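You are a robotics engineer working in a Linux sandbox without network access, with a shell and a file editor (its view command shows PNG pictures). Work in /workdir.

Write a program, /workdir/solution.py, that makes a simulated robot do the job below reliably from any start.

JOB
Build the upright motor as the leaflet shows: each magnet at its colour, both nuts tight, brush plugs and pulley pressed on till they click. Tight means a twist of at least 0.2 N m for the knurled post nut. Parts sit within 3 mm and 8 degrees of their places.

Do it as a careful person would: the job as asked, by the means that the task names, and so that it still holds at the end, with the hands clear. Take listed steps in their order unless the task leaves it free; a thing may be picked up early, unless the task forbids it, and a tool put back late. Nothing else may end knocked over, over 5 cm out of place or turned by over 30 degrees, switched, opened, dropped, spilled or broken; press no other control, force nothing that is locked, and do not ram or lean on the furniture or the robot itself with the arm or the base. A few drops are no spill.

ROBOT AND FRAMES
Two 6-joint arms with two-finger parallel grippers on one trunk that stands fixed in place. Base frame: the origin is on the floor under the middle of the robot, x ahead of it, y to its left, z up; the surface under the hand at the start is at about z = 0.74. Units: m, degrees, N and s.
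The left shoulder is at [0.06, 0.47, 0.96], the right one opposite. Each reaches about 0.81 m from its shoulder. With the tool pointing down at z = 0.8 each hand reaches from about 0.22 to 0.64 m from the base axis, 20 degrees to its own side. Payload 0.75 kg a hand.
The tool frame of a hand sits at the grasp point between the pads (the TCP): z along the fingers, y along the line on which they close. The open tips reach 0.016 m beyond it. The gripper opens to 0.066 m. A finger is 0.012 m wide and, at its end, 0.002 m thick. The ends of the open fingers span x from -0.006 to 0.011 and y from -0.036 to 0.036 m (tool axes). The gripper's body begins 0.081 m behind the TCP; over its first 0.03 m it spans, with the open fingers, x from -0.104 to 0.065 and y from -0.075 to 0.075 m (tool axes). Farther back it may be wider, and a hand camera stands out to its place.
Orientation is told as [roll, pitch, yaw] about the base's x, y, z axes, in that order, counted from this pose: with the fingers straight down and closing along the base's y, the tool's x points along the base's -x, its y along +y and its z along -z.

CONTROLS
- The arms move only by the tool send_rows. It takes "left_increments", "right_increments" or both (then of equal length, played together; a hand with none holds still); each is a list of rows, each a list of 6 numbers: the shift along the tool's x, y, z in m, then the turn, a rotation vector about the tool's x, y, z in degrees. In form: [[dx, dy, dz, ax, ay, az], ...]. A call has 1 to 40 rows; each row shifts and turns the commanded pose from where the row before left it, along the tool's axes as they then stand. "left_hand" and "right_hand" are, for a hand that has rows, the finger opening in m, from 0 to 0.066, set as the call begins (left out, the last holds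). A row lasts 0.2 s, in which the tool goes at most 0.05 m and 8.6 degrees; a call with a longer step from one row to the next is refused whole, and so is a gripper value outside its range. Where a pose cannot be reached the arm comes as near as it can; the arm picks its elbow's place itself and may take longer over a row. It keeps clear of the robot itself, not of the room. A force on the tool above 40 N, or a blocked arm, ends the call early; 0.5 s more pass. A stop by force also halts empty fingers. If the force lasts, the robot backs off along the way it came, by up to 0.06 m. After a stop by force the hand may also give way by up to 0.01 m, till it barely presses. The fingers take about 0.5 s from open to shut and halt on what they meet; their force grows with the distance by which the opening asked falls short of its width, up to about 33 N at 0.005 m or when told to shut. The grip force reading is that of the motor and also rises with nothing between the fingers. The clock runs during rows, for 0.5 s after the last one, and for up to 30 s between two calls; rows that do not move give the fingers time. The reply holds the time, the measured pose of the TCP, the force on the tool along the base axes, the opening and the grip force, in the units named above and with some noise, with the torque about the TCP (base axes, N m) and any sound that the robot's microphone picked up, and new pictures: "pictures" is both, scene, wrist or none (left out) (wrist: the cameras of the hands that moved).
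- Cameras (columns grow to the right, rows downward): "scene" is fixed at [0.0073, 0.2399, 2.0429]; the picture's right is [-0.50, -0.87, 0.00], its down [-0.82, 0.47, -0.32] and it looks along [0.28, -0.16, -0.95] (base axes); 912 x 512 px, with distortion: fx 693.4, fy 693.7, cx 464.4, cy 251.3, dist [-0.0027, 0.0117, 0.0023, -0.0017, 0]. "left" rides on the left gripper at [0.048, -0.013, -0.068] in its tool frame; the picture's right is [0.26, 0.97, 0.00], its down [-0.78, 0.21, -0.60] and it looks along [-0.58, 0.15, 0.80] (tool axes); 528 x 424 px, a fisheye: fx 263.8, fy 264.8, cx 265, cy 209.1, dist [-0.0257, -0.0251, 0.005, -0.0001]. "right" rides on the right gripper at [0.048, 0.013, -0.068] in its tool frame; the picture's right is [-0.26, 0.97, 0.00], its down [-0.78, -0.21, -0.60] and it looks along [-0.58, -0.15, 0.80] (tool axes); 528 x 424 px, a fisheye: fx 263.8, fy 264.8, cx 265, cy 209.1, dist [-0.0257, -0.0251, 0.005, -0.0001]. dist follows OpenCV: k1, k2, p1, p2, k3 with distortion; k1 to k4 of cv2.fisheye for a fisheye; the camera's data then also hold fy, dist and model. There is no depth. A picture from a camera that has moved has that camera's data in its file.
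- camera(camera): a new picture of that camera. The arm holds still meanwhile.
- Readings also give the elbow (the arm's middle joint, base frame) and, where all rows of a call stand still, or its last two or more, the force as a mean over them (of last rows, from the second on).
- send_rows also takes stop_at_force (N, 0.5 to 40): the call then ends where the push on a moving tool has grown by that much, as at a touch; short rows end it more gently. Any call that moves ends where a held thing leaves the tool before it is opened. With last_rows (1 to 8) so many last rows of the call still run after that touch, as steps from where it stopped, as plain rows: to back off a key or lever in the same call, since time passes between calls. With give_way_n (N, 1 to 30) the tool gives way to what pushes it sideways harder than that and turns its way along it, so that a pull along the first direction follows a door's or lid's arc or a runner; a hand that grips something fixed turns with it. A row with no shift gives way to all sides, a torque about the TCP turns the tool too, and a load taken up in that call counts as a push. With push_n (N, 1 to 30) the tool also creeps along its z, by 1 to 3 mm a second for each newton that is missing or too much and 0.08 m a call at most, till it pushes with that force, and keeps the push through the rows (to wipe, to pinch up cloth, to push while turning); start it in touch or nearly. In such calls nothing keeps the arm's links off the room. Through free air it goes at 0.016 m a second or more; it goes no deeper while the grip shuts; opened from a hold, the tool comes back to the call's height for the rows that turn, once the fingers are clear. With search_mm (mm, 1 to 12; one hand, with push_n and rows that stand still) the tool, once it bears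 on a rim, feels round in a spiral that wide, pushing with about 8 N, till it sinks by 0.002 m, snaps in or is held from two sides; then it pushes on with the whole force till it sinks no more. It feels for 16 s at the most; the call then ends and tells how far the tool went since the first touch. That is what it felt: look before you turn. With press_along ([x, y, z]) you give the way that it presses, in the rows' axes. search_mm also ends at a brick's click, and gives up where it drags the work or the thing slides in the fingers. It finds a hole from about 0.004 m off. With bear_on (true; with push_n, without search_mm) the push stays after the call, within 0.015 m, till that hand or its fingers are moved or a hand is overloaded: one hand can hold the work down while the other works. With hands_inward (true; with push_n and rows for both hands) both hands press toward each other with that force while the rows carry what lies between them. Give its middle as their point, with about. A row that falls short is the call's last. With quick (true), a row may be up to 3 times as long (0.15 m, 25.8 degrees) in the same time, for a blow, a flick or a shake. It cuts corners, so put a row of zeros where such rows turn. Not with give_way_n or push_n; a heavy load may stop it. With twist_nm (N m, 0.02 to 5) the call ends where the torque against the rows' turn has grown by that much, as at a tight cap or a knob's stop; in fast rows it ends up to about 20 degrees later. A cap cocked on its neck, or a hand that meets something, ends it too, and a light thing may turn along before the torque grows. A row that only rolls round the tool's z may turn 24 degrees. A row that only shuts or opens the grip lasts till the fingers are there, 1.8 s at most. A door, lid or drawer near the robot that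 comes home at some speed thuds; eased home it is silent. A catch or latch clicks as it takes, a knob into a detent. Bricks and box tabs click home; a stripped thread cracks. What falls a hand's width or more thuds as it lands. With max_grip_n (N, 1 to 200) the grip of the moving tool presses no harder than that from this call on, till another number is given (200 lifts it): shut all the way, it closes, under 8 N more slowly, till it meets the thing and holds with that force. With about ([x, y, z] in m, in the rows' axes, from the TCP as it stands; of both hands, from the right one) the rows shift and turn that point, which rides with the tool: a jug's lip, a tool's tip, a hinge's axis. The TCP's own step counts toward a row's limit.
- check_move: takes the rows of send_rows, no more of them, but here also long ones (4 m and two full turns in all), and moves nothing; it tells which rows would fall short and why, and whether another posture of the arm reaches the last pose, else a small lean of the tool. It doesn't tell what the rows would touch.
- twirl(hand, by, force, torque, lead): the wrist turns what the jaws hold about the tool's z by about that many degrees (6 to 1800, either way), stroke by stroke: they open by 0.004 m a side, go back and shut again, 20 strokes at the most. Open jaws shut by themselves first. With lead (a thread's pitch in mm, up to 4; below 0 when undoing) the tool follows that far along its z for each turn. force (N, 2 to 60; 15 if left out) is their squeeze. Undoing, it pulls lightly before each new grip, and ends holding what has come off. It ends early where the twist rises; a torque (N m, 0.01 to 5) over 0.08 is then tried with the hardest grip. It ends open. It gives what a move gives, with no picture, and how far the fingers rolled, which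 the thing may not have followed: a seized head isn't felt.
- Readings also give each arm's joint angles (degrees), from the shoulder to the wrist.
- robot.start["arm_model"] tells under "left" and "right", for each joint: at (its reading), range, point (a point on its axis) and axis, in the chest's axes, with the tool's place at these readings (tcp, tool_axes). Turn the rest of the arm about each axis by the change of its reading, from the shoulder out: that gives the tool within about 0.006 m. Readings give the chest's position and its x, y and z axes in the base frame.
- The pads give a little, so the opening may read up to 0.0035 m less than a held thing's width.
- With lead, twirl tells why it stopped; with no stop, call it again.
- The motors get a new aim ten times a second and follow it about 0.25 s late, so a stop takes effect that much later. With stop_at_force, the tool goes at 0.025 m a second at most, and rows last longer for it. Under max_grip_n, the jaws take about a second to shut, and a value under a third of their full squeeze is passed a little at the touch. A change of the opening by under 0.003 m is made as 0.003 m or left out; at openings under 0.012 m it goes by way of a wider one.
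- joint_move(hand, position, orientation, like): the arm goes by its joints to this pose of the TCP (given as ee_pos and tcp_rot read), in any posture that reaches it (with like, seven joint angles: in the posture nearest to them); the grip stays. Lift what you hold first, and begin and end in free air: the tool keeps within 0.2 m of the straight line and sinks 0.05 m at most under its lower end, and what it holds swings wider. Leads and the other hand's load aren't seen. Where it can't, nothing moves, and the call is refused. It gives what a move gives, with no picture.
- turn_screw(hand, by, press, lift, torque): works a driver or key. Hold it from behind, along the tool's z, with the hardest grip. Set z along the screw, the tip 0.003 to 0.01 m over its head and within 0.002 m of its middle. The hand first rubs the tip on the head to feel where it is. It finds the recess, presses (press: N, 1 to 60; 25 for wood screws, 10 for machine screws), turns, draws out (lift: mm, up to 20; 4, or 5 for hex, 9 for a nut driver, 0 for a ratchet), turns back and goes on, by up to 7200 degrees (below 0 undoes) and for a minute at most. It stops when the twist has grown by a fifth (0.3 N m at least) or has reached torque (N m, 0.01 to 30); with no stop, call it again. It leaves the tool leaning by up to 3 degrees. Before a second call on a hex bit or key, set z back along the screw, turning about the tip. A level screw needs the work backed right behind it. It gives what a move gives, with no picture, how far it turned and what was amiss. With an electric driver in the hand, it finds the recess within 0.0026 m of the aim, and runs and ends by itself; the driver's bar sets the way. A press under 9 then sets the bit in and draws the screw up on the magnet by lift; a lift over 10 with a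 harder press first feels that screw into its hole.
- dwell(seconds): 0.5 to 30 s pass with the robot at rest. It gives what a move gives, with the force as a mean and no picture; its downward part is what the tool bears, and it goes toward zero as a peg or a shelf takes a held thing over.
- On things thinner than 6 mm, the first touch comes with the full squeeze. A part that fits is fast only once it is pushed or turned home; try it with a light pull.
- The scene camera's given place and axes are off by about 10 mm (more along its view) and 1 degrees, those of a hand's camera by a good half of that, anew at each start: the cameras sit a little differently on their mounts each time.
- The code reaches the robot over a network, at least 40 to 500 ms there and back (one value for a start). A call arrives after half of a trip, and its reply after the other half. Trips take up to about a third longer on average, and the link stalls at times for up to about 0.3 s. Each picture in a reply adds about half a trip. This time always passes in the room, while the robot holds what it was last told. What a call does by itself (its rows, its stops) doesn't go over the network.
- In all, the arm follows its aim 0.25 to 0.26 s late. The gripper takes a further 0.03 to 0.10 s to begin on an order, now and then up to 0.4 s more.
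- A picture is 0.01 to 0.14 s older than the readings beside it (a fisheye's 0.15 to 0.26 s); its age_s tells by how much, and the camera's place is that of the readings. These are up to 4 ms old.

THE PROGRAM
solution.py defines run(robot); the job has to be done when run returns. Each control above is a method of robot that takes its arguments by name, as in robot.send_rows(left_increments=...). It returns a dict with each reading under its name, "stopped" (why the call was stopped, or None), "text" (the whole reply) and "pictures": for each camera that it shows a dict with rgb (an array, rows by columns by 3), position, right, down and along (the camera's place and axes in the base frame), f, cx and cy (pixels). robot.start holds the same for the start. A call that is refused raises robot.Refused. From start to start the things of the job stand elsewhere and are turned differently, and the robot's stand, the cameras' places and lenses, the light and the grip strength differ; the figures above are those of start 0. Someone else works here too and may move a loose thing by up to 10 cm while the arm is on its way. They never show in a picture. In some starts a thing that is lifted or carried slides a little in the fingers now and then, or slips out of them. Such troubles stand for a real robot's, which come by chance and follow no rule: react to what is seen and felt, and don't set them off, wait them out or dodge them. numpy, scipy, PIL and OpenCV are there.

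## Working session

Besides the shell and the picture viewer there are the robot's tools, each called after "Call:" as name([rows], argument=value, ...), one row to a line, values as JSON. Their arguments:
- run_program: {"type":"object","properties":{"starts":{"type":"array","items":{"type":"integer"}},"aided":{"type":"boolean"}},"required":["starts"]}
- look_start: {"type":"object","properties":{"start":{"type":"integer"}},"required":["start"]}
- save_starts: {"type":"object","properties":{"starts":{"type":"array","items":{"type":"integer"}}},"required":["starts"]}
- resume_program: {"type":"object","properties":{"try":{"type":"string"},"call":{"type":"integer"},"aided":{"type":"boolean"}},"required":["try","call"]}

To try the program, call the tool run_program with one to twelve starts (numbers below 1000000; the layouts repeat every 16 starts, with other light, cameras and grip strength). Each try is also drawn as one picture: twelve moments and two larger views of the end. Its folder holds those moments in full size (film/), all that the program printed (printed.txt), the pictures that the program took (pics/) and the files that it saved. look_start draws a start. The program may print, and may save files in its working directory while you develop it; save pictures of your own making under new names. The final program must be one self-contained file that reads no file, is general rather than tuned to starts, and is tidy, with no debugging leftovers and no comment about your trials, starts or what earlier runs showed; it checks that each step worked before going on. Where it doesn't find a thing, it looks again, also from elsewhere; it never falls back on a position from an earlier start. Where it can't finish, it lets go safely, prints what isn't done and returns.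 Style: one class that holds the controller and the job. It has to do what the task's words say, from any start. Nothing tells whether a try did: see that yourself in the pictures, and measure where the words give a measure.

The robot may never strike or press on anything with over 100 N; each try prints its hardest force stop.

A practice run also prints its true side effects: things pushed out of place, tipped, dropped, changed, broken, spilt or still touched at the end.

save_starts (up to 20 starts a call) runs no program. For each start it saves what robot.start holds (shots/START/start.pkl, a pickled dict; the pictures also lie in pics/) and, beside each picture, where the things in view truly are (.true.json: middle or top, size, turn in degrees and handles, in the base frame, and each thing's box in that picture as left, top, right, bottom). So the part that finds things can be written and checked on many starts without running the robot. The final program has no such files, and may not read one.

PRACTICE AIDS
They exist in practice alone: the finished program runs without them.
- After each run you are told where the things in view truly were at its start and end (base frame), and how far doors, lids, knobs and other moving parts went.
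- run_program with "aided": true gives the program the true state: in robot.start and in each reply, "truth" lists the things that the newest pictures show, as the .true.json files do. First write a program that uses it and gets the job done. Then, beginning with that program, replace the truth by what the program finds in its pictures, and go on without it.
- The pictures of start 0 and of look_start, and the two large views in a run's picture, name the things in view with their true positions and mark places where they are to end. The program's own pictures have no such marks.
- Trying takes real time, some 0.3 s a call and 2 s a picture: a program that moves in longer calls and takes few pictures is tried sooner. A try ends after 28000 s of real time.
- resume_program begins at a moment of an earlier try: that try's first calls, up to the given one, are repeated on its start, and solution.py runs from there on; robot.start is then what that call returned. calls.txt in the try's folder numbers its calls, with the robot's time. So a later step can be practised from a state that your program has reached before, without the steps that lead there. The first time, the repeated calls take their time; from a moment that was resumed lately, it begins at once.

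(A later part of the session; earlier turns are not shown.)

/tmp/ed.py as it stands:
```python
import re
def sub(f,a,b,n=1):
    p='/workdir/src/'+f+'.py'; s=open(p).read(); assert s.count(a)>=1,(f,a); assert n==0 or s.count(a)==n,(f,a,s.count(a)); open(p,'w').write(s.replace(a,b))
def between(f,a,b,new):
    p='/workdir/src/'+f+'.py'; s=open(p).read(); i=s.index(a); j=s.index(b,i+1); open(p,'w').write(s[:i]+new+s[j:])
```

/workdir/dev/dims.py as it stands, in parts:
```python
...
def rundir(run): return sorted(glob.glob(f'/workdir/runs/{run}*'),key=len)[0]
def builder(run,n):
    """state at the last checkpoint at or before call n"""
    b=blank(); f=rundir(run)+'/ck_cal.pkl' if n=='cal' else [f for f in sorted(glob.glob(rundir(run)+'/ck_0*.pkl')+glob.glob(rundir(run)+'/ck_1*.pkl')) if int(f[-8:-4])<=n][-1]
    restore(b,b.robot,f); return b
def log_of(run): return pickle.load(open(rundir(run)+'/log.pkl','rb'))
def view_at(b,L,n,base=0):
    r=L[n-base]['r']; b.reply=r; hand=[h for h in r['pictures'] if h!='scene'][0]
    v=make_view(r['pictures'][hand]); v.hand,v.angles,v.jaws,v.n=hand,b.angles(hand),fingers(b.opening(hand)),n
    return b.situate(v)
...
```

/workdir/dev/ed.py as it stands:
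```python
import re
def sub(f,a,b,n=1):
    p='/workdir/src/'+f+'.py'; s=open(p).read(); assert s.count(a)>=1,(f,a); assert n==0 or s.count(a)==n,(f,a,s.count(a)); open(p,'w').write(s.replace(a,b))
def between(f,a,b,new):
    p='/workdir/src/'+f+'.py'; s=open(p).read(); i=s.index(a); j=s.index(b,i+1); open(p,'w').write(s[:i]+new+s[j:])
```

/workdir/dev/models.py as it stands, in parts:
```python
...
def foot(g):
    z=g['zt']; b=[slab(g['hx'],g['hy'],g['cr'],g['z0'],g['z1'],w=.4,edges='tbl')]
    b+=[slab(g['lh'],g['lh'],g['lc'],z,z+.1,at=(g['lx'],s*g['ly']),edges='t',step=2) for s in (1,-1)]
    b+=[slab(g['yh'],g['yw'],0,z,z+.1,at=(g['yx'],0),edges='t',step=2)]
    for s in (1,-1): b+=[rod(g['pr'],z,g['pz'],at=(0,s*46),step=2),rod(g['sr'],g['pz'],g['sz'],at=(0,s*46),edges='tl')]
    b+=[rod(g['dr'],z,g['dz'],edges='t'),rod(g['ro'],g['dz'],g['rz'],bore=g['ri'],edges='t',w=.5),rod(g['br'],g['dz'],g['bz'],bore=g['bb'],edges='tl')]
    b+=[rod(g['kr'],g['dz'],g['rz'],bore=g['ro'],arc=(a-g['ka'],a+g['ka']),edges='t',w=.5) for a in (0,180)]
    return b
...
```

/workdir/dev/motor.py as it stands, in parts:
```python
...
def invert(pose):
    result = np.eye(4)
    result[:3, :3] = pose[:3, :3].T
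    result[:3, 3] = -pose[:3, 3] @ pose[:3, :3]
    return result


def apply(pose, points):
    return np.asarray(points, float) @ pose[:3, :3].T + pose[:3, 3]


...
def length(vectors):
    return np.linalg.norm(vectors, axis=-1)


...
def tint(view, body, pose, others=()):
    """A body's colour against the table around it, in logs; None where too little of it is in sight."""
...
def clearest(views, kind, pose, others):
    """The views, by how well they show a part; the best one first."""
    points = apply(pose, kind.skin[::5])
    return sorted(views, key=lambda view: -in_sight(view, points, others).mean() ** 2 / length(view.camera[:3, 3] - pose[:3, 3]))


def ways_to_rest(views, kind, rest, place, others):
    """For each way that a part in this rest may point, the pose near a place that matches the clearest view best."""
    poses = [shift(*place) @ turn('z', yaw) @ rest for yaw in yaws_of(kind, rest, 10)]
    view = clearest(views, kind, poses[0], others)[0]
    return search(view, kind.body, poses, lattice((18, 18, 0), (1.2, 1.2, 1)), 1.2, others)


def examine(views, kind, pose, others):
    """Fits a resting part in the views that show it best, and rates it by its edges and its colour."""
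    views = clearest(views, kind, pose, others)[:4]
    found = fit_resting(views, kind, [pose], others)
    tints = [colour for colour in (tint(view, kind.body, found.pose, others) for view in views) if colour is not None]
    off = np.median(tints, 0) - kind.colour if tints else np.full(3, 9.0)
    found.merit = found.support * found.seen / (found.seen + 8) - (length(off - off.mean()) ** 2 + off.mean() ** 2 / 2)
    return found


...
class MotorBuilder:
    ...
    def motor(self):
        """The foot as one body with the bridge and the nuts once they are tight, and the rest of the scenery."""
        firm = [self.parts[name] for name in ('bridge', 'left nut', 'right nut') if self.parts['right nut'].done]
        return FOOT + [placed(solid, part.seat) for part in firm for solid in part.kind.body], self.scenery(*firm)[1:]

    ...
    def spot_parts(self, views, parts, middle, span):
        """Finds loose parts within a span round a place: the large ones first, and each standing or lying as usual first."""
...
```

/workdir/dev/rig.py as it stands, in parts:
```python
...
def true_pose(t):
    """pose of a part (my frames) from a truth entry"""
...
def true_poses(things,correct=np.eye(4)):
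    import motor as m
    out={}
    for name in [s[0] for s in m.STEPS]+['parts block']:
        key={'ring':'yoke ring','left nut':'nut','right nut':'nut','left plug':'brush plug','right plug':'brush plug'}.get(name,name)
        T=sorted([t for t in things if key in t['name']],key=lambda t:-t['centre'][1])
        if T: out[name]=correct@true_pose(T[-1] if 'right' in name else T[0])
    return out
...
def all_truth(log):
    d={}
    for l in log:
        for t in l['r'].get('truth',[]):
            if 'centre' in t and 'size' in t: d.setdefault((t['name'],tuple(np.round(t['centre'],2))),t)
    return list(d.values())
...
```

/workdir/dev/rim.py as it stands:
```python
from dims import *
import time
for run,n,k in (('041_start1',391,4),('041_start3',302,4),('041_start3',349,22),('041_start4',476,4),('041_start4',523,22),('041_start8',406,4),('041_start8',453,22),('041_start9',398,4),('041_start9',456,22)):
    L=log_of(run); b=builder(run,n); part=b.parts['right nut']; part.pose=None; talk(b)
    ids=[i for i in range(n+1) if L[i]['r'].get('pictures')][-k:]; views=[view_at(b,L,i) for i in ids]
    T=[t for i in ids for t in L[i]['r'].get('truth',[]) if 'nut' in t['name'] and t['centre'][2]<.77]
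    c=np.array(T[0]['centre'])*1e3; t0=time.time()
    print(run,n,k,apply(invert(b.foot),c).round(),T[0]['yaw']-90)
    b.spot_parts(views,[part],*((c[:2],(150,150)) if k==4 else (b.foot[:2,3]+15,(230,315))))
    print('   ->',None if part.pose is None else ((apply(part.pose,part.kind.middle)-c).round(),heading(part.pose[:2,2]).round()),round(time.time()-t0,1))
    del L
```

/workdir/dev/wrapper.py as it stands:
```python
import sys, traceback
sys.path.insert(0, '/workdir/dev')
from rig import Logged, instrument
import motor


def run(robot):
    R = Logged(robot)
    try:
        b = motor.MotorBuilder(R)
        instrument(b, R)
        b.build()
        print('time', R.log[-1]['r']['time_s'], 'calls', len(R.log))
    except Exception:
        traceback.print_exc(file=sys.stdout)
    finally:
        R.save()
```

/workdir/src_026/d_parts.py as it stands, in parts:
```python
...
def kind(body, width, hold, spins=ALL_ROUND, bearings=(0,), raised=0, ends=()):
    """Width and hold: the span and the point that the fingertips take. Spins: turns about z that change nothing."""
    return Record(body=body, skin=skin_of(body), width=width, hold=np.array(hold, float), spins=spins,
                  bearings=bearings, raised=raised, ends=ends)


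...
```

```bash
cd /workdir && cat > dev/surv2.py <<'EOF'
"""spotting on recorded surveys: merit, seen, number of tints and error of each part"""
from dims import *
import time, motor
old=motor.examine
def examine2(views,kind,pose,others):
    f=old(views,kind,pose,others); vs=clearest(views,kind,pose,others)[:4]
    f.nt=sum(tint(v,kind.body,f.pose,others) is not None for v in vs); return f
motor.examine=examine2
for run in sys.argv[1:]:
    L=log_of(run); n=int(sorted(glob.glob(rundir(run)+'/ck_0*.pkl'))[0][-8:-4]); b=builder(run,n)
    N=[i for i in range(1,n+1) if L[i]['r'].get('pictures')]; V=[view_at(b,L,i) for i in N]; T=all_truth(L[:n+1])
    T=true_poses(T,b.foot@invert(true_pose([t for t in T if 'foot' in t['name']][0])))
    for p in b.parts.values(): p.pose=None
    M={}; b.debug=lambda tag,view,body,found,info=None: M.__setitem__(info[0],found); t0=time.time()
    b.spot_parts(V,list(b.parts.values()),b.foot[:2,3]+[15,15],(230,315)); out=[]
    for k,p in b.parts.items():
        if p.pose is None: out.append(f'{k}:MISSING {M[k].merit:.2f}'); continue
        e=min(length(apply(p.pose,p.kind.middle)-apply(t,p.kind.middle)) for kk,t in T.items() if b.parts[kk].kind is p.kind)
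        out.append(f"{k.split()[-1][:3]} {M[k].merit:.2f}/{M[k].seen:.0f}/{M[k].nt}"+(f'/!{e:.0f}' if e>4 else ''))
    print(run[4:].replace('start',''),*out,flush=True); del L,V
EOF
(./py dev/surv2.py $(ls runs | grep -E '^(038|035)') > /tmp/s1.txt 2>&1 &  ./py dev/surv2.py $(ls runs | grep -E '^(040|036)') > /tmp/s2.txt 2>&1; wait); cat /tmp/s1.txt /tmp/s2.txt
```

```text
43 rin 0.73/563/4 mag 0.86/300/4 mag 0.86/322/4 arm 0.73/1022/4 col 0.86/269/4 bri 0.87/722/4 nut 0.87/451/4 nut 0.80/393/4 plu 0.83/293/4 plu 0.81/283/4 pul 0.74/360/4 blo 0.69/638/4
48 rin 0.74/706/4 mag 0.80/371/4 mag 0.84/325/4 arm 0.63/835/4 col 0.79/254/4 bri 0.85/595/4 nut 0.70/355/4 nut 0.67/385/4 plu 0.83/294/4 plu 0.77/264/4 pul 0.71/439/4 blo 0.68/632/4
52 rin 0.84/495/4 mag 0.83/317/4 mag 0.84/380/4 arm 0.74/865/4 col 0.87/234/4 bri 0.89/777/4 nut 0.88/431/4 nut 0.82/368/4 plu 0.84/290/4 plu 0.79/313/4 pul 0.80/441/4 blo 0.72/628/4
54 rin 0.76/638/4 mag 0.83/312/4 mag 0.86/362/4 arm 0.80/988/4 col 0.87/245/4 bri 0.88/704/4 nut 0.80/427/4 nut 0.79/367/4 plu 0.82/320/4 plu 0.78/278/4 pul 0.82/403/4 blo 0.70/665/4
56 rin 0.72/614/4 mag 0.83/332/4 mag 0.89/327/4 arm 0.71/820/4 col 0.76/267/4 bri 0.90/664/4 nut 0.79/392/4 nut 0.77/388/4 plu 0.86/298/4 plu 0.76/291/4 pul 0.77/406/4 blo 0.72/635/4
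61 rin 0.80/652/4 mag 0.82/339/4 mag 0.85/354/4 arm 0.77/959/4 col 0.83/332/4 bri 0.90/633/4 nut 0.85/417/4 nut 0.79/459/4 plu 0.83/265/4 plu 0.81/319/4 pul 0.74/399/4 blo 0.68/612/4
23 rin 0.77/735/4 mag 0.86/363/4 mag 0.82/355/4 arm 0.65/753/4 col 0.82/206/4 bri 0.87/752/4 nut 0.80/414/4 nut 0.70/391/4 plu 0.75/244/4 plu 0.72/301/4 pul 0.68/400/4 blo 0.66/646/4
26 rin 0.72/596/4 mag 0.79/368/4 mag 0.78/334/4 arm 0.77/934/4 col 0.83/297/4 bri 0.81/656/4 nut 0.86/372/4 nut 0.84/419/4 plu 0.84/282/4 plu 0.81/236/4 pul 0.76/446/4 blo 0.72/634/4
31 rin 0.77/684/4 mag 0.70/343/4 mag 0.80/360/4 arm 0.70/959/4 col 0.83/246/4 bri 0.89/743/4 nut 0.71/388/4 nut 0.69/401/4 plu 0.82/252/4 plu 0.78/309/4 pul 0.76/455/4 blo 0.68/614/4
46 rin 0.90/727/4 mag 0.78/355/4 mag 0.90/332/4 arm 0.77/868/4 col 0.72/308/4 bri 0.90/633/4 nut 0.82/377/4 nut 0.77/386/4 plu 0.76/299/4 plu 0.69/222/4 pul 0.79/383/4 blo 0.71/589/4
60 rin 0.78/570/4 mag 0.80/378/4 mag 0.85/335/4 arm 0.77/994/4 col 0.85/236/4 bri 0.89/669/4 nut 0.81/390/4 nut 0.73/376/4 plu 0.84/273/4 plu 0.81/220/4 pul 0.78/375/4 blo 0.63/638/4
77 rin 0.77/650/4 mag 0.76/337/4 mag 0.83/347/4 arm 0.74/993/4 col 0.83/327/4 bri 0.82/699/4 nut 0.87/415/4 nut 0.78/464/4 plu 0.84/264/4 plu 0.80/317/4 pul 0.75/411/4 blo 0.71/600/4
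12 rin 0.79/500/4 mag 0.84/363/4 mag 0.82/340/4 arm 0.71/970/4 col 0.85/225/4 bri 0.85/678/4 nut 0.78/388/4 nut 0.67/369/4 plu 0.82/273/4 plu 0.78/218/4 pul 0.75/422/4 blo 0.65/669/4
13 rin 0.73/641/4 mag 0.77/333/4 mag 0.78/348/4 arm 0.74/949/4 col 0.83/307/4 bri 0.82/640/4 nut 0.86/409/4 nut 0.72/451/4 plu 0.83/298/4 plu 0.82/261/4 pul 0.64/415/4 blo 0.77/617/4
28 rin 0.74/551/4 mag 0.81/372/4 mag 0.85/338/4 arm 0.79/965/4 col 0.88/215/4 bri 0.85/669/4 nut 0.81/389/4 nut 0.72/374/4 plu 0.84/219/4 plu 0.83/277/4 pul 0.79/375/4 blo 0.70/649/4
29 rin 0.70/649/4 mag 0.70/347/4 mag 0.80/344/4 arm 0.70/938/4 col 0.85/320/4 bri 0.82/640/4 nut 0.82/413/4 nut 0.76/455/4 plu 0.84/298/4 plu 0.83/263/4 pul 0.74/407/4 blo 0.72/592/4
45 rin 0.73/650/4 mag 0.70/338/4 mag 0.81/350/4 arm 0.72/952/4 col 0.79/340/4 bri 0.83/644/4 nut 0.85/423/4 nut 0.72/478/4 plu 0.82/327/4 plu 0.78/267/4 pul 0.59/414/4 blo 0.67/612/4
9 rin 0.81/760/4 mag 0.75/302/4 mag 0.84/326/4 arm 0.79/923/4 col 0.86/265/4 bri 0.87/595/4 nut 0.82/367/4 nut 0.81/385/4 plu 0.85/282/4 plu 0.82/245/4 pul 0.76/437/4 blo 0.74/655/4
100 rin 0.84/501/4 mag 0.82/303/4 mag 0.86/375/4 arm 0.72/846/4 col 0.80/231/4 bri 0.86/775/4 nut 0.82/446/4 nut 0.73/374/4 plu 0.80/285/4 plu 0.79/311/4 pul 0.76/446/4 blo 0.74/610/4
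101 rin 0.84/735/4 mag 0.76/358/4 mag 0.81/327/4 arm 0.80/942/4 col 0.87/268/4 bri 0.88/614/4 nut 0.83/414/4 nut 0.78/408/4 plu 0.86/273/4 plu 0.80/309/4 pul 0.64/429/4 blo 0.75/625/4
103 rin 0.78/735/4 mag 0.85/345/4 mag 0.83/345/4 arm 0.77/753/4 col 0.77/214/4 bri 0.85/727/4 nut 0.83/391/4 nut 0.77/415/4 plu 0.82/300/4 plu 0.81/240/4 pul 0.78/400/4 blo 0.66/650/4
105 rin 0.81/765/4 mag 0.86/310/4 mag 0.78/309/4 arm 0.81/944/4 col 0.84/257/4 bri 0.84/633/4 nut 0.82/364/4 nut 0.81/368/4 plu 0.85/247/4 plu 0.84/297/4 pul 0.80/392/4 blo 0.73/612/4
96 rin 0.74/721/4 mag 0.79/382/4 mag 0.77/326/4 arm 0.79/829/4 col 0.90/257/4 bri 0.84/605/4 nut 0.81/332/4 nut 0.75/391/4 plu 0.85/299/4 plu 0.78/258/4 pul 0.77/443/4 blo 0.74/656/4
99 rin 0.83/763/4 mag 0.87/336/4 mag 0.79/402/4 arm 0.79/826/4 col 0.82/275/4 bri 0.85/727/4 nut 0.85/410/4 nut 0.75/435/4 plu 0.80/300/4 plu 0.76/297/4 pul 0.66/454/4 blo 0.68/669/4
```

```bash
cd /workdir && cat > /tmp/e.py <<'EOF'
from ed import *
sub('d_parts',"kind.colour if tints else","kind.colour if len(tints) > 1 else")
EOF
./py /tmp/e.py && ./build && (./py dev/rim.py 2>&1 | grep -v spotted > /tmp/s1.txt & ./py dev/toppled.py > /tmp/s2.txt 2>&1; wait); cat /tmp/s1.txt; tail -15 /tmp/s2.txt | cut -c1-200
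```

```text
041_start1 391 4 [-123.   92.   12.] 41.0
   -> (array([ 1., -6.,  0.]), np.float64(41.0)) 4.5
041_start3 302 4 [-99. 154.  13.] 81.0
   -> (array([ 9., -2., -2.]), np.float64(-99.0)) 4.4
041_start3 349 22 [-98. 152.  13.] 81.0
   -> (array([ 9., -2., -1.]), np.float64(-100.0)) 10.9
041_start4 476 4 [-60. 182.  13.] -201.0
   -> (array([-1.,  1., -1.]), np.float64(-19.0)) 4.6
041_start4 523 22 [-60. 182.  13.] -201.0
   -> (array([-2., -0., -1.]), np.float64(-19.0)) 11.0
041_start8 406 4 [-57. 208.  14.] -21.0
   -> None 4.8
041_start8 453 22 [-58. 208.  13.] -21.0
   -> None 11.5
041_start9 398 4 [-115.  180.   13.] 61.0
   -> (array([-1., -2., -1.]), np.float64(-119.0)) 5.1
041_start9 456 22 [-117.  180.   13.] 61.0
   -> (array([-1., -2., -1.]), np.float64(-121.0)) 12.3
Traceback (most recent call last):
  File "/workdir/dev/toppled.py", line 4, in <module>
    rng=np.random.default_rng(1); N=int(sys.argv[1]); names=[s[0] for s in STEPS]
                                        ~~~~~~~~^^^
IndexError: list index out of range
```

```bash
cd /workdir && cat dev/toppled.py; (timeout 500 ./py dev/toppled.py 2 > /tmp/s2.txt 2>&1 & timeout 550 ./py dev/fake.py 6 > /tmp/s1.txt 2>&1; wait); tail -15 /tmp/s2.txt | cut -c1-220; tail -5 /tmp/s1.txt | cut -c1-200
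```

```text
"""toppled.py N NAME...: share of random places and rests from which the planner gets a part to its seat"""
from dims import *
import time
rng=np.random.default_rng(1); N=int(sys.argv[1]); names=[s[0] for s in STEPS]
for name in sys.argv[2:]:
    name=name.replace('_',' '); kind=[s[1] for s in STEPS if s[0]==name][0]
    for ri,rest in enumerate(kind.rests):
        if ri==0 and kind is not PLUG: continue
        res=[]; t0=time.time()
        for i in range(N):
            n=int(rng.integers(16)); b=blank(); things=layout(n); b.foot=true_pose([t for t in things if 'foot' in t['name']][0]); fill(b,things)
            for k in names[:names.index(name)]: p=b.parts[k]; p.pose=b.foot@p.seat; p.fitted=p.done=True
            part=b.parts[name]; home=part.pose[:2,3].copy()
            for k in names[names.index(name)+1:]:
                if b.parts[k].kind is kind: b.parts[k].fitted=True
            cloud=KDTree(b.cloud(part)[:,:2]); r=length(apply(rest,kind.skin)[:,:2]).max()
            while True:
                at=home+rng.uniform()*(b.foot[:2,3]-home)+rng.normal(0,30,2)
                if cloud.query(at)[0]>r+3: break
            part.pose=shift(*at,b.table)@turn('z',rng.uniform(0,360))@rest; steps=0
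            try:
                while steps<4:
                    plan=b.plan_carry(part); steps+=1
                    if plan.seat is not None: break
                    part.pose=plan.end@plan.swing
                res.append(str(steps))
            except RuntimeError: res.append(f'X{steps}(L{n} {at[0]:.0f},{at[1]:.0f} gap {cloud.query(at)[0]-r:.0f})')
        print(name,ri,*res,f'{time.time()-t0:.0f}s',flush=True)
The motor is built.
time 946.400000000002 calls 388
calls 387 time 946 /tmp/tmpnt8ij10l
```

```bash
cd /workdir && timeout 550 ./py dev/toppled.py 6 red_magnet 2>&1 | tail -5 | cut -c1-220; cp dev/wrapper.py solution.py
```

```text
red magnet 1 2 2 2 2 2 2 20s
red magnet 2 1 1 1 1 1 1 9s
```

Call:
run_program(starts=[113,114,118,120,121,123], aided=true)

```text
start 113: the program ran to its end; ended at 1695 s after 553 calls; force stops 0; side effects: none; picture: runs/042_start113/film.png
truly, at the start (base frame, m): steel yoke ring middle [0.581, 0.231, 0.756], turned 121.0 degrees; red magnet middle [0.427, 0.123, 0.759], turned -6.0 degrees; blue magnet middle [0.359, 0.124, 0.759], turned -163.0 degrees; copper armature middle [0.626, 0.102, 0.789], turned 138.0 degrees; white thrust collar middle [0.402, -0.092, 0.744], turned 176.0 degrees; brown bearing bridge middle [0.342, 0.006, 0.744], turned -86.0 degrees; knurled post nut middle [0.345, -0.098, 0.746], turned 29.0 degrees; knurled post nut middle [0.385, -0.148, 0.746], turned -160.0 degrees; black brush plug middle [0.605, -0.185, 0.746], turned -48.0 degrees; black brush plug middle [0.459, -0.093, 0.746], turned 155.0 degrees; yellow drive pulley middle [0.556, -0.091, 0.746], turned -134.0 degrees; motor foot middle [0.5, 0.01, 0.786], turned -90.0 degrees; drilled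 parts block middle [0.635, -0.09, 0.751], turned -90.0 degrees; blue mailer right inner wall middle [0.477, 0.336, 0.741], turned to 0.0 degrees (shut 90.0, open 0.0); blue mailer right front ear middle [0.385, 0.413, 0.741], turned to -0.0 degrees (shut 90.0, open 0.0); blue mailer right wall top middle [0.477, 0.37, 0.741], turned to 0.0 degrees (shut 90.0, open 0.0)
truly, at the end (base frame, m): steel yoke ring middle [0.498, 0.009, 0.77], turned 93.0 degrees; red magnet middle [0.498, 0.028, 0.776], turned 89.0 degrees; blue magnet middle [0.497, -0.01, 0.776], turned -91.0 degrees; copper armature middle [0.498, 0.009, 0.804], turned 91.0 degrees; brown bearing bridge middle [0.498, 0.008, 0.819], turned -92.0 degrees; knurled post nut middle [0.497, -0.038, 0.829], turned 59.0 degrees; knurled post nut middle [0.499, 0.054, 0.829], turned 85.0 degrees; black brush plug middle [0.497, -0.006, 0.822], turned -76.0 degrees; black brush plug middle [0.498, 0.023, 0.822], turned -105.0 degrees; yellow drive pulley middle [0.498, 0.009, 0.846], turned -137.0 degrees; blue mailer right front ear middle [0.385, 0.413, 0.741], turned to -0.0 degrees (shut 90.0, open 0.0); blue mailer front wall middle [0.384, 0.545, 0.741], turned to 0.0 degrees (shut 90.0, open 0.0); blue mailer right outer wall middle [0.477, 0.405, 0.741], turned to 0.0 degrees (shut 90.0, open 0.0); blue mailer right wall top middle [0.477, 0.37, 0.741], turned to 0.0 degrees (shut 90.0, open 0.0); blue mailer right inner wall middle [0.477, 0.336, 0.741], turned to 0.0 degrees (shut 90.0, open 0.0); blue mailer middle [0.477, 0.545, 0.741], turned -90.0 degrees
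truly, parts that move: blue mailer right inner wall turns from 90 (shut) to 0 (open) degrees: 0 at the start, 0 to 0 on the way, 0 at the end; blue mailer right front ear turns from 90 (shut) to 0 (open) degrees: -0 at the start, -0 to -0 on the way, -0 at the end; blue mailer right wall top turns from 90 (shut) to 0 (open) degrees: 0 at the start, 0 to 0 on the way, 0 at the end; blue mailer front wall turns from 90 (shut) to 0 (open) degrees: 0 at the start, 0 to 0 on the way, 0 at the end; blue mailer right outer wall turns from 90 (shut) to 0 (open) degrees: 0 at the start, 0 to 0 on the way, 0 at the end; blue mailer right back ear turns from 90 (shut) to 0 (open) degrees: 0 at the start, 0 to 0 on the way, 0 at the end; blue mailer right lid wing turns from 90 (shut) to 0 (open) degrees: 0 at the start, 0 to 0 on the way, 0 at the end
The motor is built.
time 1694.8 calls 554

start 114: the program ran to its end; ended at 1404 s after 553 calls; force stops 0; side effects: none; picture: runs/042_start114/film.png
truly, at the start (base frame, m): steel yoke ring middle [0.55, 0.206, 0.756], turned -104.0 degrees; red magnet middle [0.357, 0.3, 0.759], turned 123.0 degrees; blue magnet middle [0.364, 0.117, 0.759], turned -16.0 degrees; copper armature middle [0.424, -0.112, 0.789], turned -26.0 degrees; white thrust collar middle [0.36, 0.066, 0.744], turned -133.0 degrees; brown bearing bridge middle [0.466, 0.306, 0.744], turned -100.0 degrees; knurled post nut middle [0.305, -0.003, 0.746], turned 36.0 degrees; knurled post nut middle [0.435, -0.025, 0.746], turned 57.0 degrees; black brush plug middle [0.555, 0.101, 0.746], turned 16.0 degrees; black brush plug middle [0.551, -0.062, 0.746], turned 14.0 degrees; yellow drive pulley middle [0.489, -0.112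, 0.746], turned 71.0 degrees; motor foot middle [0.45, 0.11, 0.786], turned -90.0 degrees; blue mailer right inner wall middle [0.427, 0.436, 0.741], turned to 0.0 degrees (shut 90.0, open 0.0); blue mailer right wall top middle [0.427, 0.47, 0.741], turned to 0.0 degrees (shut 90.0, open 0.0); blue mailer right front ear middle [0.335, 0.513, 0.741], turned to -0.0 degrees (shut 90.0, open 0.0); blue mailer right outer wall middle [0.427, 0.505, 0.741], turned to 0.0 degrees (shut 90.0, open 0.0)
truly, at the end (base frame, m): steel yoke ring middle [0.446, 0.112, 0.77], turned -135.0 degrees; red magnet middle [0.446, 0.131, 0.776], turned 85.0 degrees; blue magnet middle [0.447, 0.093, 0.776], turned -90.0 degrees; copper armature middle [0.446, 0.112, 0.804], turned -72.0 degrees; brown bearing bridge middle [0.447, 0.111, 0.819], turned -92.0 degrees; knurled post nut middle [0.448, 0.158, 0.829], turned 46.0 degrees; knurled post nut middle [0.445, 0.066, 0.829], turned 63.0 degrees; black brush plug middle [0.447, 0.126, 0.822], turned 133.0 degrees; black brush plug middle [0.446, 0.097, 0.822], turned -107.0 degrees; yellow drive pulley middle [0.446, 0.112, 0.846], turned 99.0 degrees; blue mailer right front ear middle [0.335, 0.513, 0.741], turned to -0.0 degrees (shut 90.0, open 0.0); blue mailer right inner wall middle [0.427, 0.436, 0.741], turned to 0.0 degrees (shut 90.0, open 0.0); blue mailer right wall top middle [0.427, 0.47, 0.741], turned to 0.0 degrees (shut 90.0, open 0.0); blue mailer right outer wall middle [0.427, 0.505, 0.741], turned to 0.0 degrees (shut 90.0, open 0.0); blue mailer front wall middle [0.334, 0.645, 0.741], turned to 0.0 degrees (shut 90.0, open 0.0); blue mailer right back ear middle [0.519, 0.513, 0.741], turned to 0.0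 degrees (shut 90.0, open 0.0)
truly, parts that move: blue mailer right inner wall turns from 90 (shut) to 0 (open) degrees: 0 at the start, 0 to 0 on the way, 0 at the end; blue mailer right wall top turns from 90 (shut) to 0 (open) degrees: 0 at the start, 0 to 0 on the way, 0 at the end; blue mailer right front ear turns from 90 (shut) to 0 (open) degrees: -0 at the start, -0 to -0 on the way, -0 at the end; blue mailer right outer wall turns from 90 (shut) to 0 (open) degrees: 0 at the start, 0 to 0 on the way, 0 at the end; blue mailer front wall turns from 90 (shut) to 0 (open) degrees: 0 at the start, 0 to 0 on the way, 0 at the end; blue mailer right back ear turns from 90 (shut) to 0 (open) degrees: 0 at the start, 0 to 0 on the way, 0 at the end; blue mailer right lid wing turns from 90 (shut) to 0 (open) degrees: 0 at the start, 0 to 0 on the way, 0 at the end
armature: the armature is not between the fingers any more
The motor is built.
time 1403.9 calls 554

start 118: the program ran to its end; ended at 1380 s after 537 calls; force stops 0; side effects: none; picture: runs/042_start118/film.png
truly, at the start (base frame, m): steel yoke ring middle [0.375, 0.202, 0.756], turned 168.0 degrees; red magnet middle [0.296, 0.258, 0.759], turned 122.0 degrees; blue magnet middle [0.421, 0.132, 0.759], turned 69.0 degrees; copper armature middle [0.36, -0.117, 0.789], turned 151.0 degrees; white thrust collar middle [0.515, 0.066, 0.744], turned -172.0 degrees; brown bearing bridge middle [0.523, 0.164, 0.744], turned -3.0 degrees; knurled post nut middle [0.245, 0.004, 0.746], turned -140.0 degrees; knurled post nut middle [0.284, -0.075, 0.746], turned -77.0 degrees; black brush plug middle [0.413, -0.095, 0.746], turned 73.0 degrees; black brush plug middle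 [0.453, -0.175, 0.746], turned 152.0 degrees; yellow drive pulley middle [0.38, -0.207, 0.746], turned -143.0 degrees; motor foot middle [0.4, 0.01, 0.786], turned -90.0 degrees; blue mailer right inner wall middle [0.377, 0.336, 0.741], turned to 0.0 degrees (shut 90.0, open 0.0); drilled parts block middle [0.535, -0.09, 0.751], turned -90.0 degrees; blue mailer right wall top middle [0.377, 0.37, 0.741], turned to 0.0 degrees (shut 90.0, open 0.0); blue mailer right outer wall middle [0.377, 0.405, 0.741], turned to 0.0 degrees (shut 90.0, open 0.0)
truly, at the end (base frame, m): steel yoke ring middle [0.399, 0.01, 0.77], turned 154.0 degrees; red magnet middle [0.4, 0.028, 0.776], turned 90.0 degrees; blue magnet middle [0.399, -0.009, 0.776], turned -93.0 degrees; copper armature middle [0.4, 0.01, 0.804], turned 180.0 degrees; brown bearing bridge middle [0.4, 0.01, 0.819], turned -89.0 degrees; knurled post nut middle [0.4, -0.037, 0.829], turned -149.0 degrees; knurled post nut middle [0.399, 0.055, 0.829], turned -85.0 degrees; black brush plug middle [0.399, 0.024, 0.822], turned -80.0 degrees; black brush plug middle [0.4, -0.005, 0.822], turned -164.0 degrees; yellow drive pulley middle [0.4, 0.01, 0.846], turned -53.0 degrees; blue mailer right front ear middle [0.285, 0.413, 0.741], turned to -0.0 degrees (shut 90.0, open 0.0); blue mailer right outer wall middle [0.377, 0.405, 0.741], turned to 0.0 degrees (shut 90.0, open 0.0); blue mailer right wall top middle [0.377, 0.37, 0.741], turned to 0.0 degrees (shut 90.0, open 0.0); blue mailer right inner wall middle [0.377, 0.336, 0.741], turned to 0.0 degrees (shut 90.0, open 0.0); blue mailer front wall middle [0.284, 0.545, 0.741], turned to 0.0 degrees (shut 90.0, open 0.0); blue mailer middle [0.377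, 0.545, 0.741], turned -90.0 degrees
truly, parts that move: blue mailer right inner wall turns from 90 (shut) to 0 (open) degrees: 0 at the start, 0 to 0 on the way, 0 at the end; blue mailer right wall top turns from 90 (shut) to 0 (open) degrees: 0 at the start, 0 to 0 on the way, 0 at the end; blue mailer right outer wall turns from 90 (shut) to 0 (open) degrees: 0 at the start, 0 to 0 on the way, 0 at the end; blue mailer right front ear turns from 90 (shut) to 0 (open) degrees: -0 at the start, -0 to -0 on the way, -0 at the end; blue mailer front wall turns from 90 (shut) to 0 (open) degrees: 0 at the start, 0 to 0 on the way, 0 at the end; blue mailer right back ear turns from 90 (shut) to 0 (open) degrees: 0 at the start, 0 to 0 on the way, 0 at the end; blue mailer right lid wing turns from 90 (shut) to 0 (open) degrees: 0 at the start, 0 to 0 on the way, 0 at the end
right plug: the right plug is not where it was
The motor is built.
time 1380.2 calls 538

start 120: the program ran to its end; ended at 1655 s after 616 calls; force stops 0; side effects: none; picture: runs/042_start120/film.png
truly, at the start (base frame, m): steel yoke ring middle [0.409, 0.144, 0.756], turned -75.0 degrees; red magnet middle [0.318, 0.187, 0.759], turned 162.0 degrees; blue magnet middle [0.29, 0.12, 0.759], turned -140.0 degrees; copper armature middle [0.326, -0.274, 0.789], turned -118.0 degrees; white thrust collar middle [0.319, -0.211, 0.744], turned 79.0 degrees; brown bearing bridge middle [0.534, 0.101, 0.744], turned -73.0 degrees; knurled post nut middle [0.273, -0.207, 0.746], turned -55.0 degrees; knurled post nut middle [0.255, -0.136, 0.746], turned -110.0 degrees; black brush plug middle [0.46, 0.052, 0.746], turned 172.0 degrees; black brush plug middle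 [0.451, -0.183, 0.746], turned 53.0 degrees; yellow drive pulley middle [0.384, -0.23, 0.746], turned -81.0 degrees; motor foot middle [0.4, -0.04, 0.786], turned -90.0 degrees; blue mailer right inner wall middle [0.377, 0.286, 0.741], turned to 0.0 degrees (shut 90.0, open 0.0); drilled parts block middle [0.535, -0.14, 0.751], turned -90.0 degrees; blue mailer right wall top middle [0.377, 0.32, 0.741], turned to 0.0 degrees (shut 90.0, open 0.0); blue mailer right outer wall middle [0.377, 0.355, 0.741], turned to 0.0 degrees (shut 90.0, open 0.0)
truly, at the end (base frame, m): steel yoke ring middle [0.399, -0.039, 0.77], turned -132.0 degrees; red magnet middle [0.399, -0.021, 0.776], turned 87.0 degrees; blue magnet middle [0.4, -0.058, 0.776], turned -88.0 degrees; copper armature middle [0.399, -0.039, 0.804], turned -77.0 degrees; brown bearing bridge middle [0.399, -0.04, 0.819], turned -90.0 degrees; knurled post nut middle [0.398, 0.007, 0.829], turned 107.0 degrees; knurled post nut middle [0.399, -0.085, 0.829], turned -128.0 degrees; black brush plug middle [0.399, -0.025, 0.822], turned -75.0 degrees; black brush plug middle [0.399, -0.054, 0.822], turned 106.0 degrees; yellow drive pulley middle [0.399, -0.039, 0.846], turned -49.0 degrees; blue mailer right front ear middle [0.285, 0.363, 0.741], turned to -0.0 degrees (shut 90.0, open 0.0); blue mailer front wall middle [0.284, 0.495, 0.741], turned to 0.0 degrees (shut 90.0, open 0.0); blue mailer right outer wall middle [0.377, 0.355, 0.741], turned to 0.0 degrees (shut 90.0, open 0.0); blue mailer middle [0.377, 0.495, 0.741], turned -90.0 degrees; blue mailer right wall top middle [0.377, 0.32, 0.741], turned to 0.0 degrees (shut 90.0, open 0.0); blue mailer right inner wall middle [0.377, 0.286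, 0.741], turned to 0.0 degrees (shut 90.0, open 0.0)
truly, parts that move: blue mailer right inner wall turns from 90 (shut) to 0 (open) degrees: 0 at the start, 0 to 0 on the way, 0 at the end; blue mailer right wall top turns from 90 (shut) to 0 (open) degrees: 0 at the start, 0 to 0 on the way, 0 at the end; blue mailer right outer wall turns from 90 (shut) to 0 (open) degrees: 0 at the start, 0 to 0 on the way, 0 at the end; blue mailer right front ear turns from 90 (shut) to 0 (open) degrees: -0 at the start, -0 to -0 on the way, -0 at the end; blue mailer front wall turns from 90 (shut) to 0 (open) degrees: 0 at the start, 0 to 0 on the way, 0 at the end; blue mailer right back ear turns from 90 (shut) to 0 (open) degrees: 0 at the start, 0 to 0 on the way, 0 at the end; blue mailer right lid wing turns from 90 (shut) to 0 (open) degrees: 0 at the start, 0 to 0 on the way, 0 at the end
left nut: the left nut is not where it was
The motor is built.
time 1654.5 calls 617

start 121: the program ran to its end; ended at 1854 s after 678 calls; force stops 0; side effects: none; picture: runs/042_start121/film.png
truly, at the start (base frame, m): steel yoke ring middle [0.413, 0.035, 0.756], turned -66.0 degrees; red magnet middle [0.321, 0.116, 0.759], turned 63.0 degrees; blue magnet middle [0.295, -0.019, 0.759], turned 26.0 degrees; copper armature middle [0.357, -0.229, 0.789], turned -50.0 degrees; white thrust collar middle [0.295, -0.169, 0.744], turned -121.0 degrees; brown bearing bridge middle [0.572, 0.007, 0.744], turned -50.0 degrees; knurled post nut middle [0.311, -0.116, 0.746], turned -106.0 degrees; knurled post nut middle [0.385, -0.298, 0.746], turned -3.0 degrees; black brush plug middle [0.478, -0.191, 0.746], turned -141.0 degrees; black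 brush plug middle [0.468, -0.315, 0.746], turned -63.0 degrees; yellow drive pulley middle [0.429, -0.247, 0.746], turned 14.0 degrees; motor foot middle [0.45, -0.09, 0.786], turned -90.0 degrees; blue mailer right inner wall middle [0.427, 0.236, 0.741], turned to 0.0 degrees (shut 90.0, open 0.0); drilled parts block middle [0.585, -0.19, 0.751], turned -90.0 degrees; blue mailer right wall top middle [0.427, 0.27, 0.741], turned to 0.0 degrees (shut 90.0, open 0.0); blue mailer right front ear middle [0.335, 0.313, 0.741], turned to -0.0 degrees (shut 90.0, open 0.0)
truly, at the end (base frame, m): steel yoke ring middle [0.446, -0.091, 0.77], turned -83.0 degrees; red magnet middle [0.447, -0.072, 0.776], turned 85.0 degrees; blue magnet middle [0.446, -0.109, 0.776], turned -89.0 degrees; copper armature middle [0.447, -0.09, 0.804], turned -21.0 degrees; brown bearing bridge middle [0.446, -0.09, 0.819], turned -91.0 degrees; knurled post nut middle [0.445, -0.136, 0.829], turned -131.0 degrees; knurled post nut middle [0.448, -0.044, 0.829], turned -39.0 degrees; black brush plug middle [0.446, -0.105, 0.822], turned -91.0 degrees; yellow drive pulley middle [0.446, -0.09, 0.846], turned 28.0 degrees; blue mailer front wall middle [0.334, 0.445, 0.741], turned to 0.0 degrees (shut 90.0, open 0.0); blue mailer right front ear middle [0.335, 0.313, 0.741], turned to -0.0 degrees (shut 90.0, open 0.0); blue mailer middle [0.427, 0.445, 0.741], turned -90.0 degrees; blue mailer left front ear middle [0.335, 0.577, 0.741], turned to -0.0 degrees (shut 90.0, open 0.0); blue mailer right outer wall middle [0.427, 0.305, 0.741], turned to 0.0 degrees (shut 90.0, open 0.0); blue mailer right wall top middle [0.427, 0.27, 0.741], turned to 0.0 degrees (shut 90.0, open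 0.0); blue mailer left outer wall middle [0.427, 0.585, 0.741], turned to 0.0 degrees (shut 90.0, open 0.0)
truly, parts that move: blue mailer right inner wall turns from 90 (shut) to 0 (open) degrees: 0 at the start, 0 to 0 on the way, 0 at the end; blue mailer right wall top turns from 90 (shut) to 0 (open) degrees: 0 at the start, 0 to 0 on the way, 0 at the end; blue mailer right front ear turns from 90 (shut) to 0 (open) degrees: -0 at the start, -0 to -0 on the way, -0 at the end; blue mailer right outer wall turns from 90 (shut) to 0 (open) degrees: 0 at the start, 0 to 0 on the way, 0 at the end; blue mailer front wall turns from 90 (shut) to 0 (open) degrees: 0 at the start, 0 to 0 on the way, 0 at the end; blue mailer left front ear turns from 90 (shut) to 0 (open) degrees: -0 at the start, -0 to -0 on the way, -0 at the end; blue mailer right back ear turns from 90 (shut) to 0 (open) degrees: 0 at the start, 0 to 0 on the way, 0 at the end; blue mailer right lid wing turns from 90 (shut) to 0 (open) degrees: 0 at the start, 0 to 0 on the way, 0 at the end
bridge: the bridge does not go in
bridge: the bridge is not between the fingers any more
The motor is built.
time 1853.4 calls 679

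start 123: the program ran to its end; ended at 1433 s after 534 calls; force stops 0; side effects: none; picture: runs/042_start123/film.png
truly, at the start (base frame, m): steel yoke ring middle [0.603, 0.085, 0.756], turned 129.0 degrees; red magnet middle [0.378, 0.295, 0.759], turned -155.0 degrees; blue magnet middle [0.307, 0.132, 0.759], turned 86.0 degrees; copper armature middle [0.345, -0.036, 0.789], turned 137.0 degrees; white thrust collar middle [0.321, 0.205, 0.744], turned 12.0 degrees; brown bearing bridge middle [0.417, 0.231, 0.744], turned -164.0 degrees; knurled post nut middle [0.364, 0.12, 0.746], turned 50.0 degrees; knurled post nut middle [0.31, -0.127, 0.746], turned 152.0 degrees; black brush plug middle [0.488, -0.074, 0.746], turned -166.0 degrees; black brush plug middle [0.438, -0.15, 0.746], turned 13.0 degrees; yellow drive pulley middle [0.365, -0.041, 0.746], turned 64.0 degrees; motor foot middle [0.45, 0.06, 0.786], turned -90.0 degrees; blue mailer right inner wall middle [0.427, 0.386, 0.741], turned to 0.0 degrees (shut 90.0, open 0.0); blue mailer right wall top middle [0.427, 0.42, 0.741], turned to 0.0 degrees (shut 90.0, open 0.0); drilled parts block middle [0.585, -0.04, 0.751], turned -90.0 degrees; blue mailer right outer wall middle [0.427, 0.455, 0.741], turned to 0.0 degrees (shut 90.0, open 0.0)
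truly, at the end (base frame, m): steel yoke ring middle [0.447, 0.061, 0.77], turned 83.0 degrees; red magnet middle [0.446, 0.08, 0.776], turned 92.0 degrees; blue magnet middle [0.447, 0.042, 0.776], turned -90.0 degrees; copper armature middle [0.447, 0.06, 0.804], turned 107.0 degrees; brown bearing bridge middle [0.447, 0.06, 0.819], turned 89.0 degrees; knurled post nut middle [0.448, 0.107, 0.829], turned 56.0 degrees; knurled post nut middle [0.446, 0.015, 0.829], turned 170.0 degrees; black brush plug middle [0.448, 0.075, 0.822], turned -106.0 degrees; black brush plug middle [0.447, 0.046, 0.822], turned -110.0 degrees; yellow drive pulley middle [0.447, 0.06, 0.846], turned 33.0 degrees; blue mailer right front ear middle [0.335, 0.463, 0.741], turned to -0.0 degrees (shut 90.0, open 0.0); blue mailer right wall top middle [0.427, 0.42, 0.741], turned to 0.0 degrees (shut 90.0, open 0.0); blue mailer right inner wall middle [0.427, 0.386, 0.741], turned to 0.0 degrees (shut 90.0, open 0.0); blue mailer right outer wall middle [0.427, 0.455, 0.741], turned to 0.0 degrees (shut 90.0, open 0.0); blue mailer front wall middle [0.334, 0.595, 0.741], turned to 0.0 degrees (shut 90.0, open 0.0); blue mailer middle [0.427, 0.595, 0.741], turned -90.0 degrees
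truly, parts that move: blue mailer right inner wall turns from 90 (shut) to 0 (open) degrees: 0 at the start, 0 to 0 on the way, 0 at the end; blue mailer right wall top turns from 90 (shut) to 0 (open) degrees: 0 at the start, 0 to 0 on the way, 0 at the end; blue mailer right outer wall turns from 90 (shut) to 0 (open) degrees: 0 at the start, 0 to 0 on the way, 0 at the end; blue mailer right front ear turns from 90 (shut) to 0 (open) degrees: -0 at the start, -0 to -0 on the way, -0 at the end; blue mailer front wall turns from 90 (shut) to 0 (open) degrees: 0 at the start, 0 to 0 on the way, 0 at the end; blue mailer right back ear turns from 90 (shut) to 0 (open) degrees: 0 at the start, 0 to 0 on the way, 0 at the end; blue mailer right lid wing turns from 90 (shut) to 0 (open) degrees: 0 at the start, 0 to 0 on the way, 0 at the end
The motor is built.
time 1433.1 calls 535
```

```bash
cd /workdir; for s in 113 114 118 120 121 123; do echo "== $s"; W=140 dev/g 042_start$s 0 900 'MISHAP|twists|heard|stopped' | grep -v "twist grew\|torque" | cut -c1-140 | head -14; done
```

```text
== 113
347 twists 33.2 0.07 [0.28 0.34] [-2.18 47.37 88.35]
460 twists 33.2 0.07 [0.16 0.22 0.13 0.06 0.17 0.28 0.3 0.39] [-3.21 -48.73 89.18]
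489 heard snap
519 heard snap
547 heard snap
== 114
138 stopped  9 (left hand): the held thing left the tool
139 MISHAP the armature is not between the fingers any more
327 twists 33.3 0.09 [0.16 0.25 0.31] [-0.58 46.82 88.97]
418 twists 32.7 0.06 [0.08 0.17 0.23 0.28 0.36] [-2.31 -43.04 89.18]
467 heard snap
500 heard snap
548 heard snap
== 118
317 twists 32.7 0.07 [0.16 0.24 0.28 0.28 0.37] [-1.31 47.48 86.98]
406 twists 32.9 0.07 [0.21 0.29 0.29 0.24 0.16 0.03 0.21 0.31 0.37] [-1.31 -48.11 89.09]
437 heard snap
448 MISHAP the right plug is not where it was
500 heard snap
531 heard snap
== 120
266 MISHAP the left nut is not where it was
381 twists 33.3 0.05 [0.3 0.31 0.37] [-3.08 49.2 88.27]
473 twists 33.0 0.08 [0.11 0.28 0.34] [-0.03 -46.29 87.6]
526 heard snap
578 heard snap
610 heard snap
== 121
279 MISHAP the bridge does not go in
282 stopped  5 (left hand): the held thing left the tool
283 MISHAP the bridge is not between the fingers any more
480 twists 32.6 0.07 [0.13 0.2 0.26 0.32] [-1.12 44.03 89.01]
560 twists 32.8 0.06 [0.17 0.3 0.4] [-0.38 -46.89 88.98]
608 heard snap
636 heard snap
673 heard snap
== 123
307 twists 33.1 0.08 [0.27 0.34] [-0.24 45.68 90.19]
410 twists 33.1 0.06 [0.23 0.16 0.31 0.28 0.22 0.16 0.13 0.29 0.4] [-2.54 -44.48 89.92]
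464 heard snap
501 heard snap
528 heard snap
```

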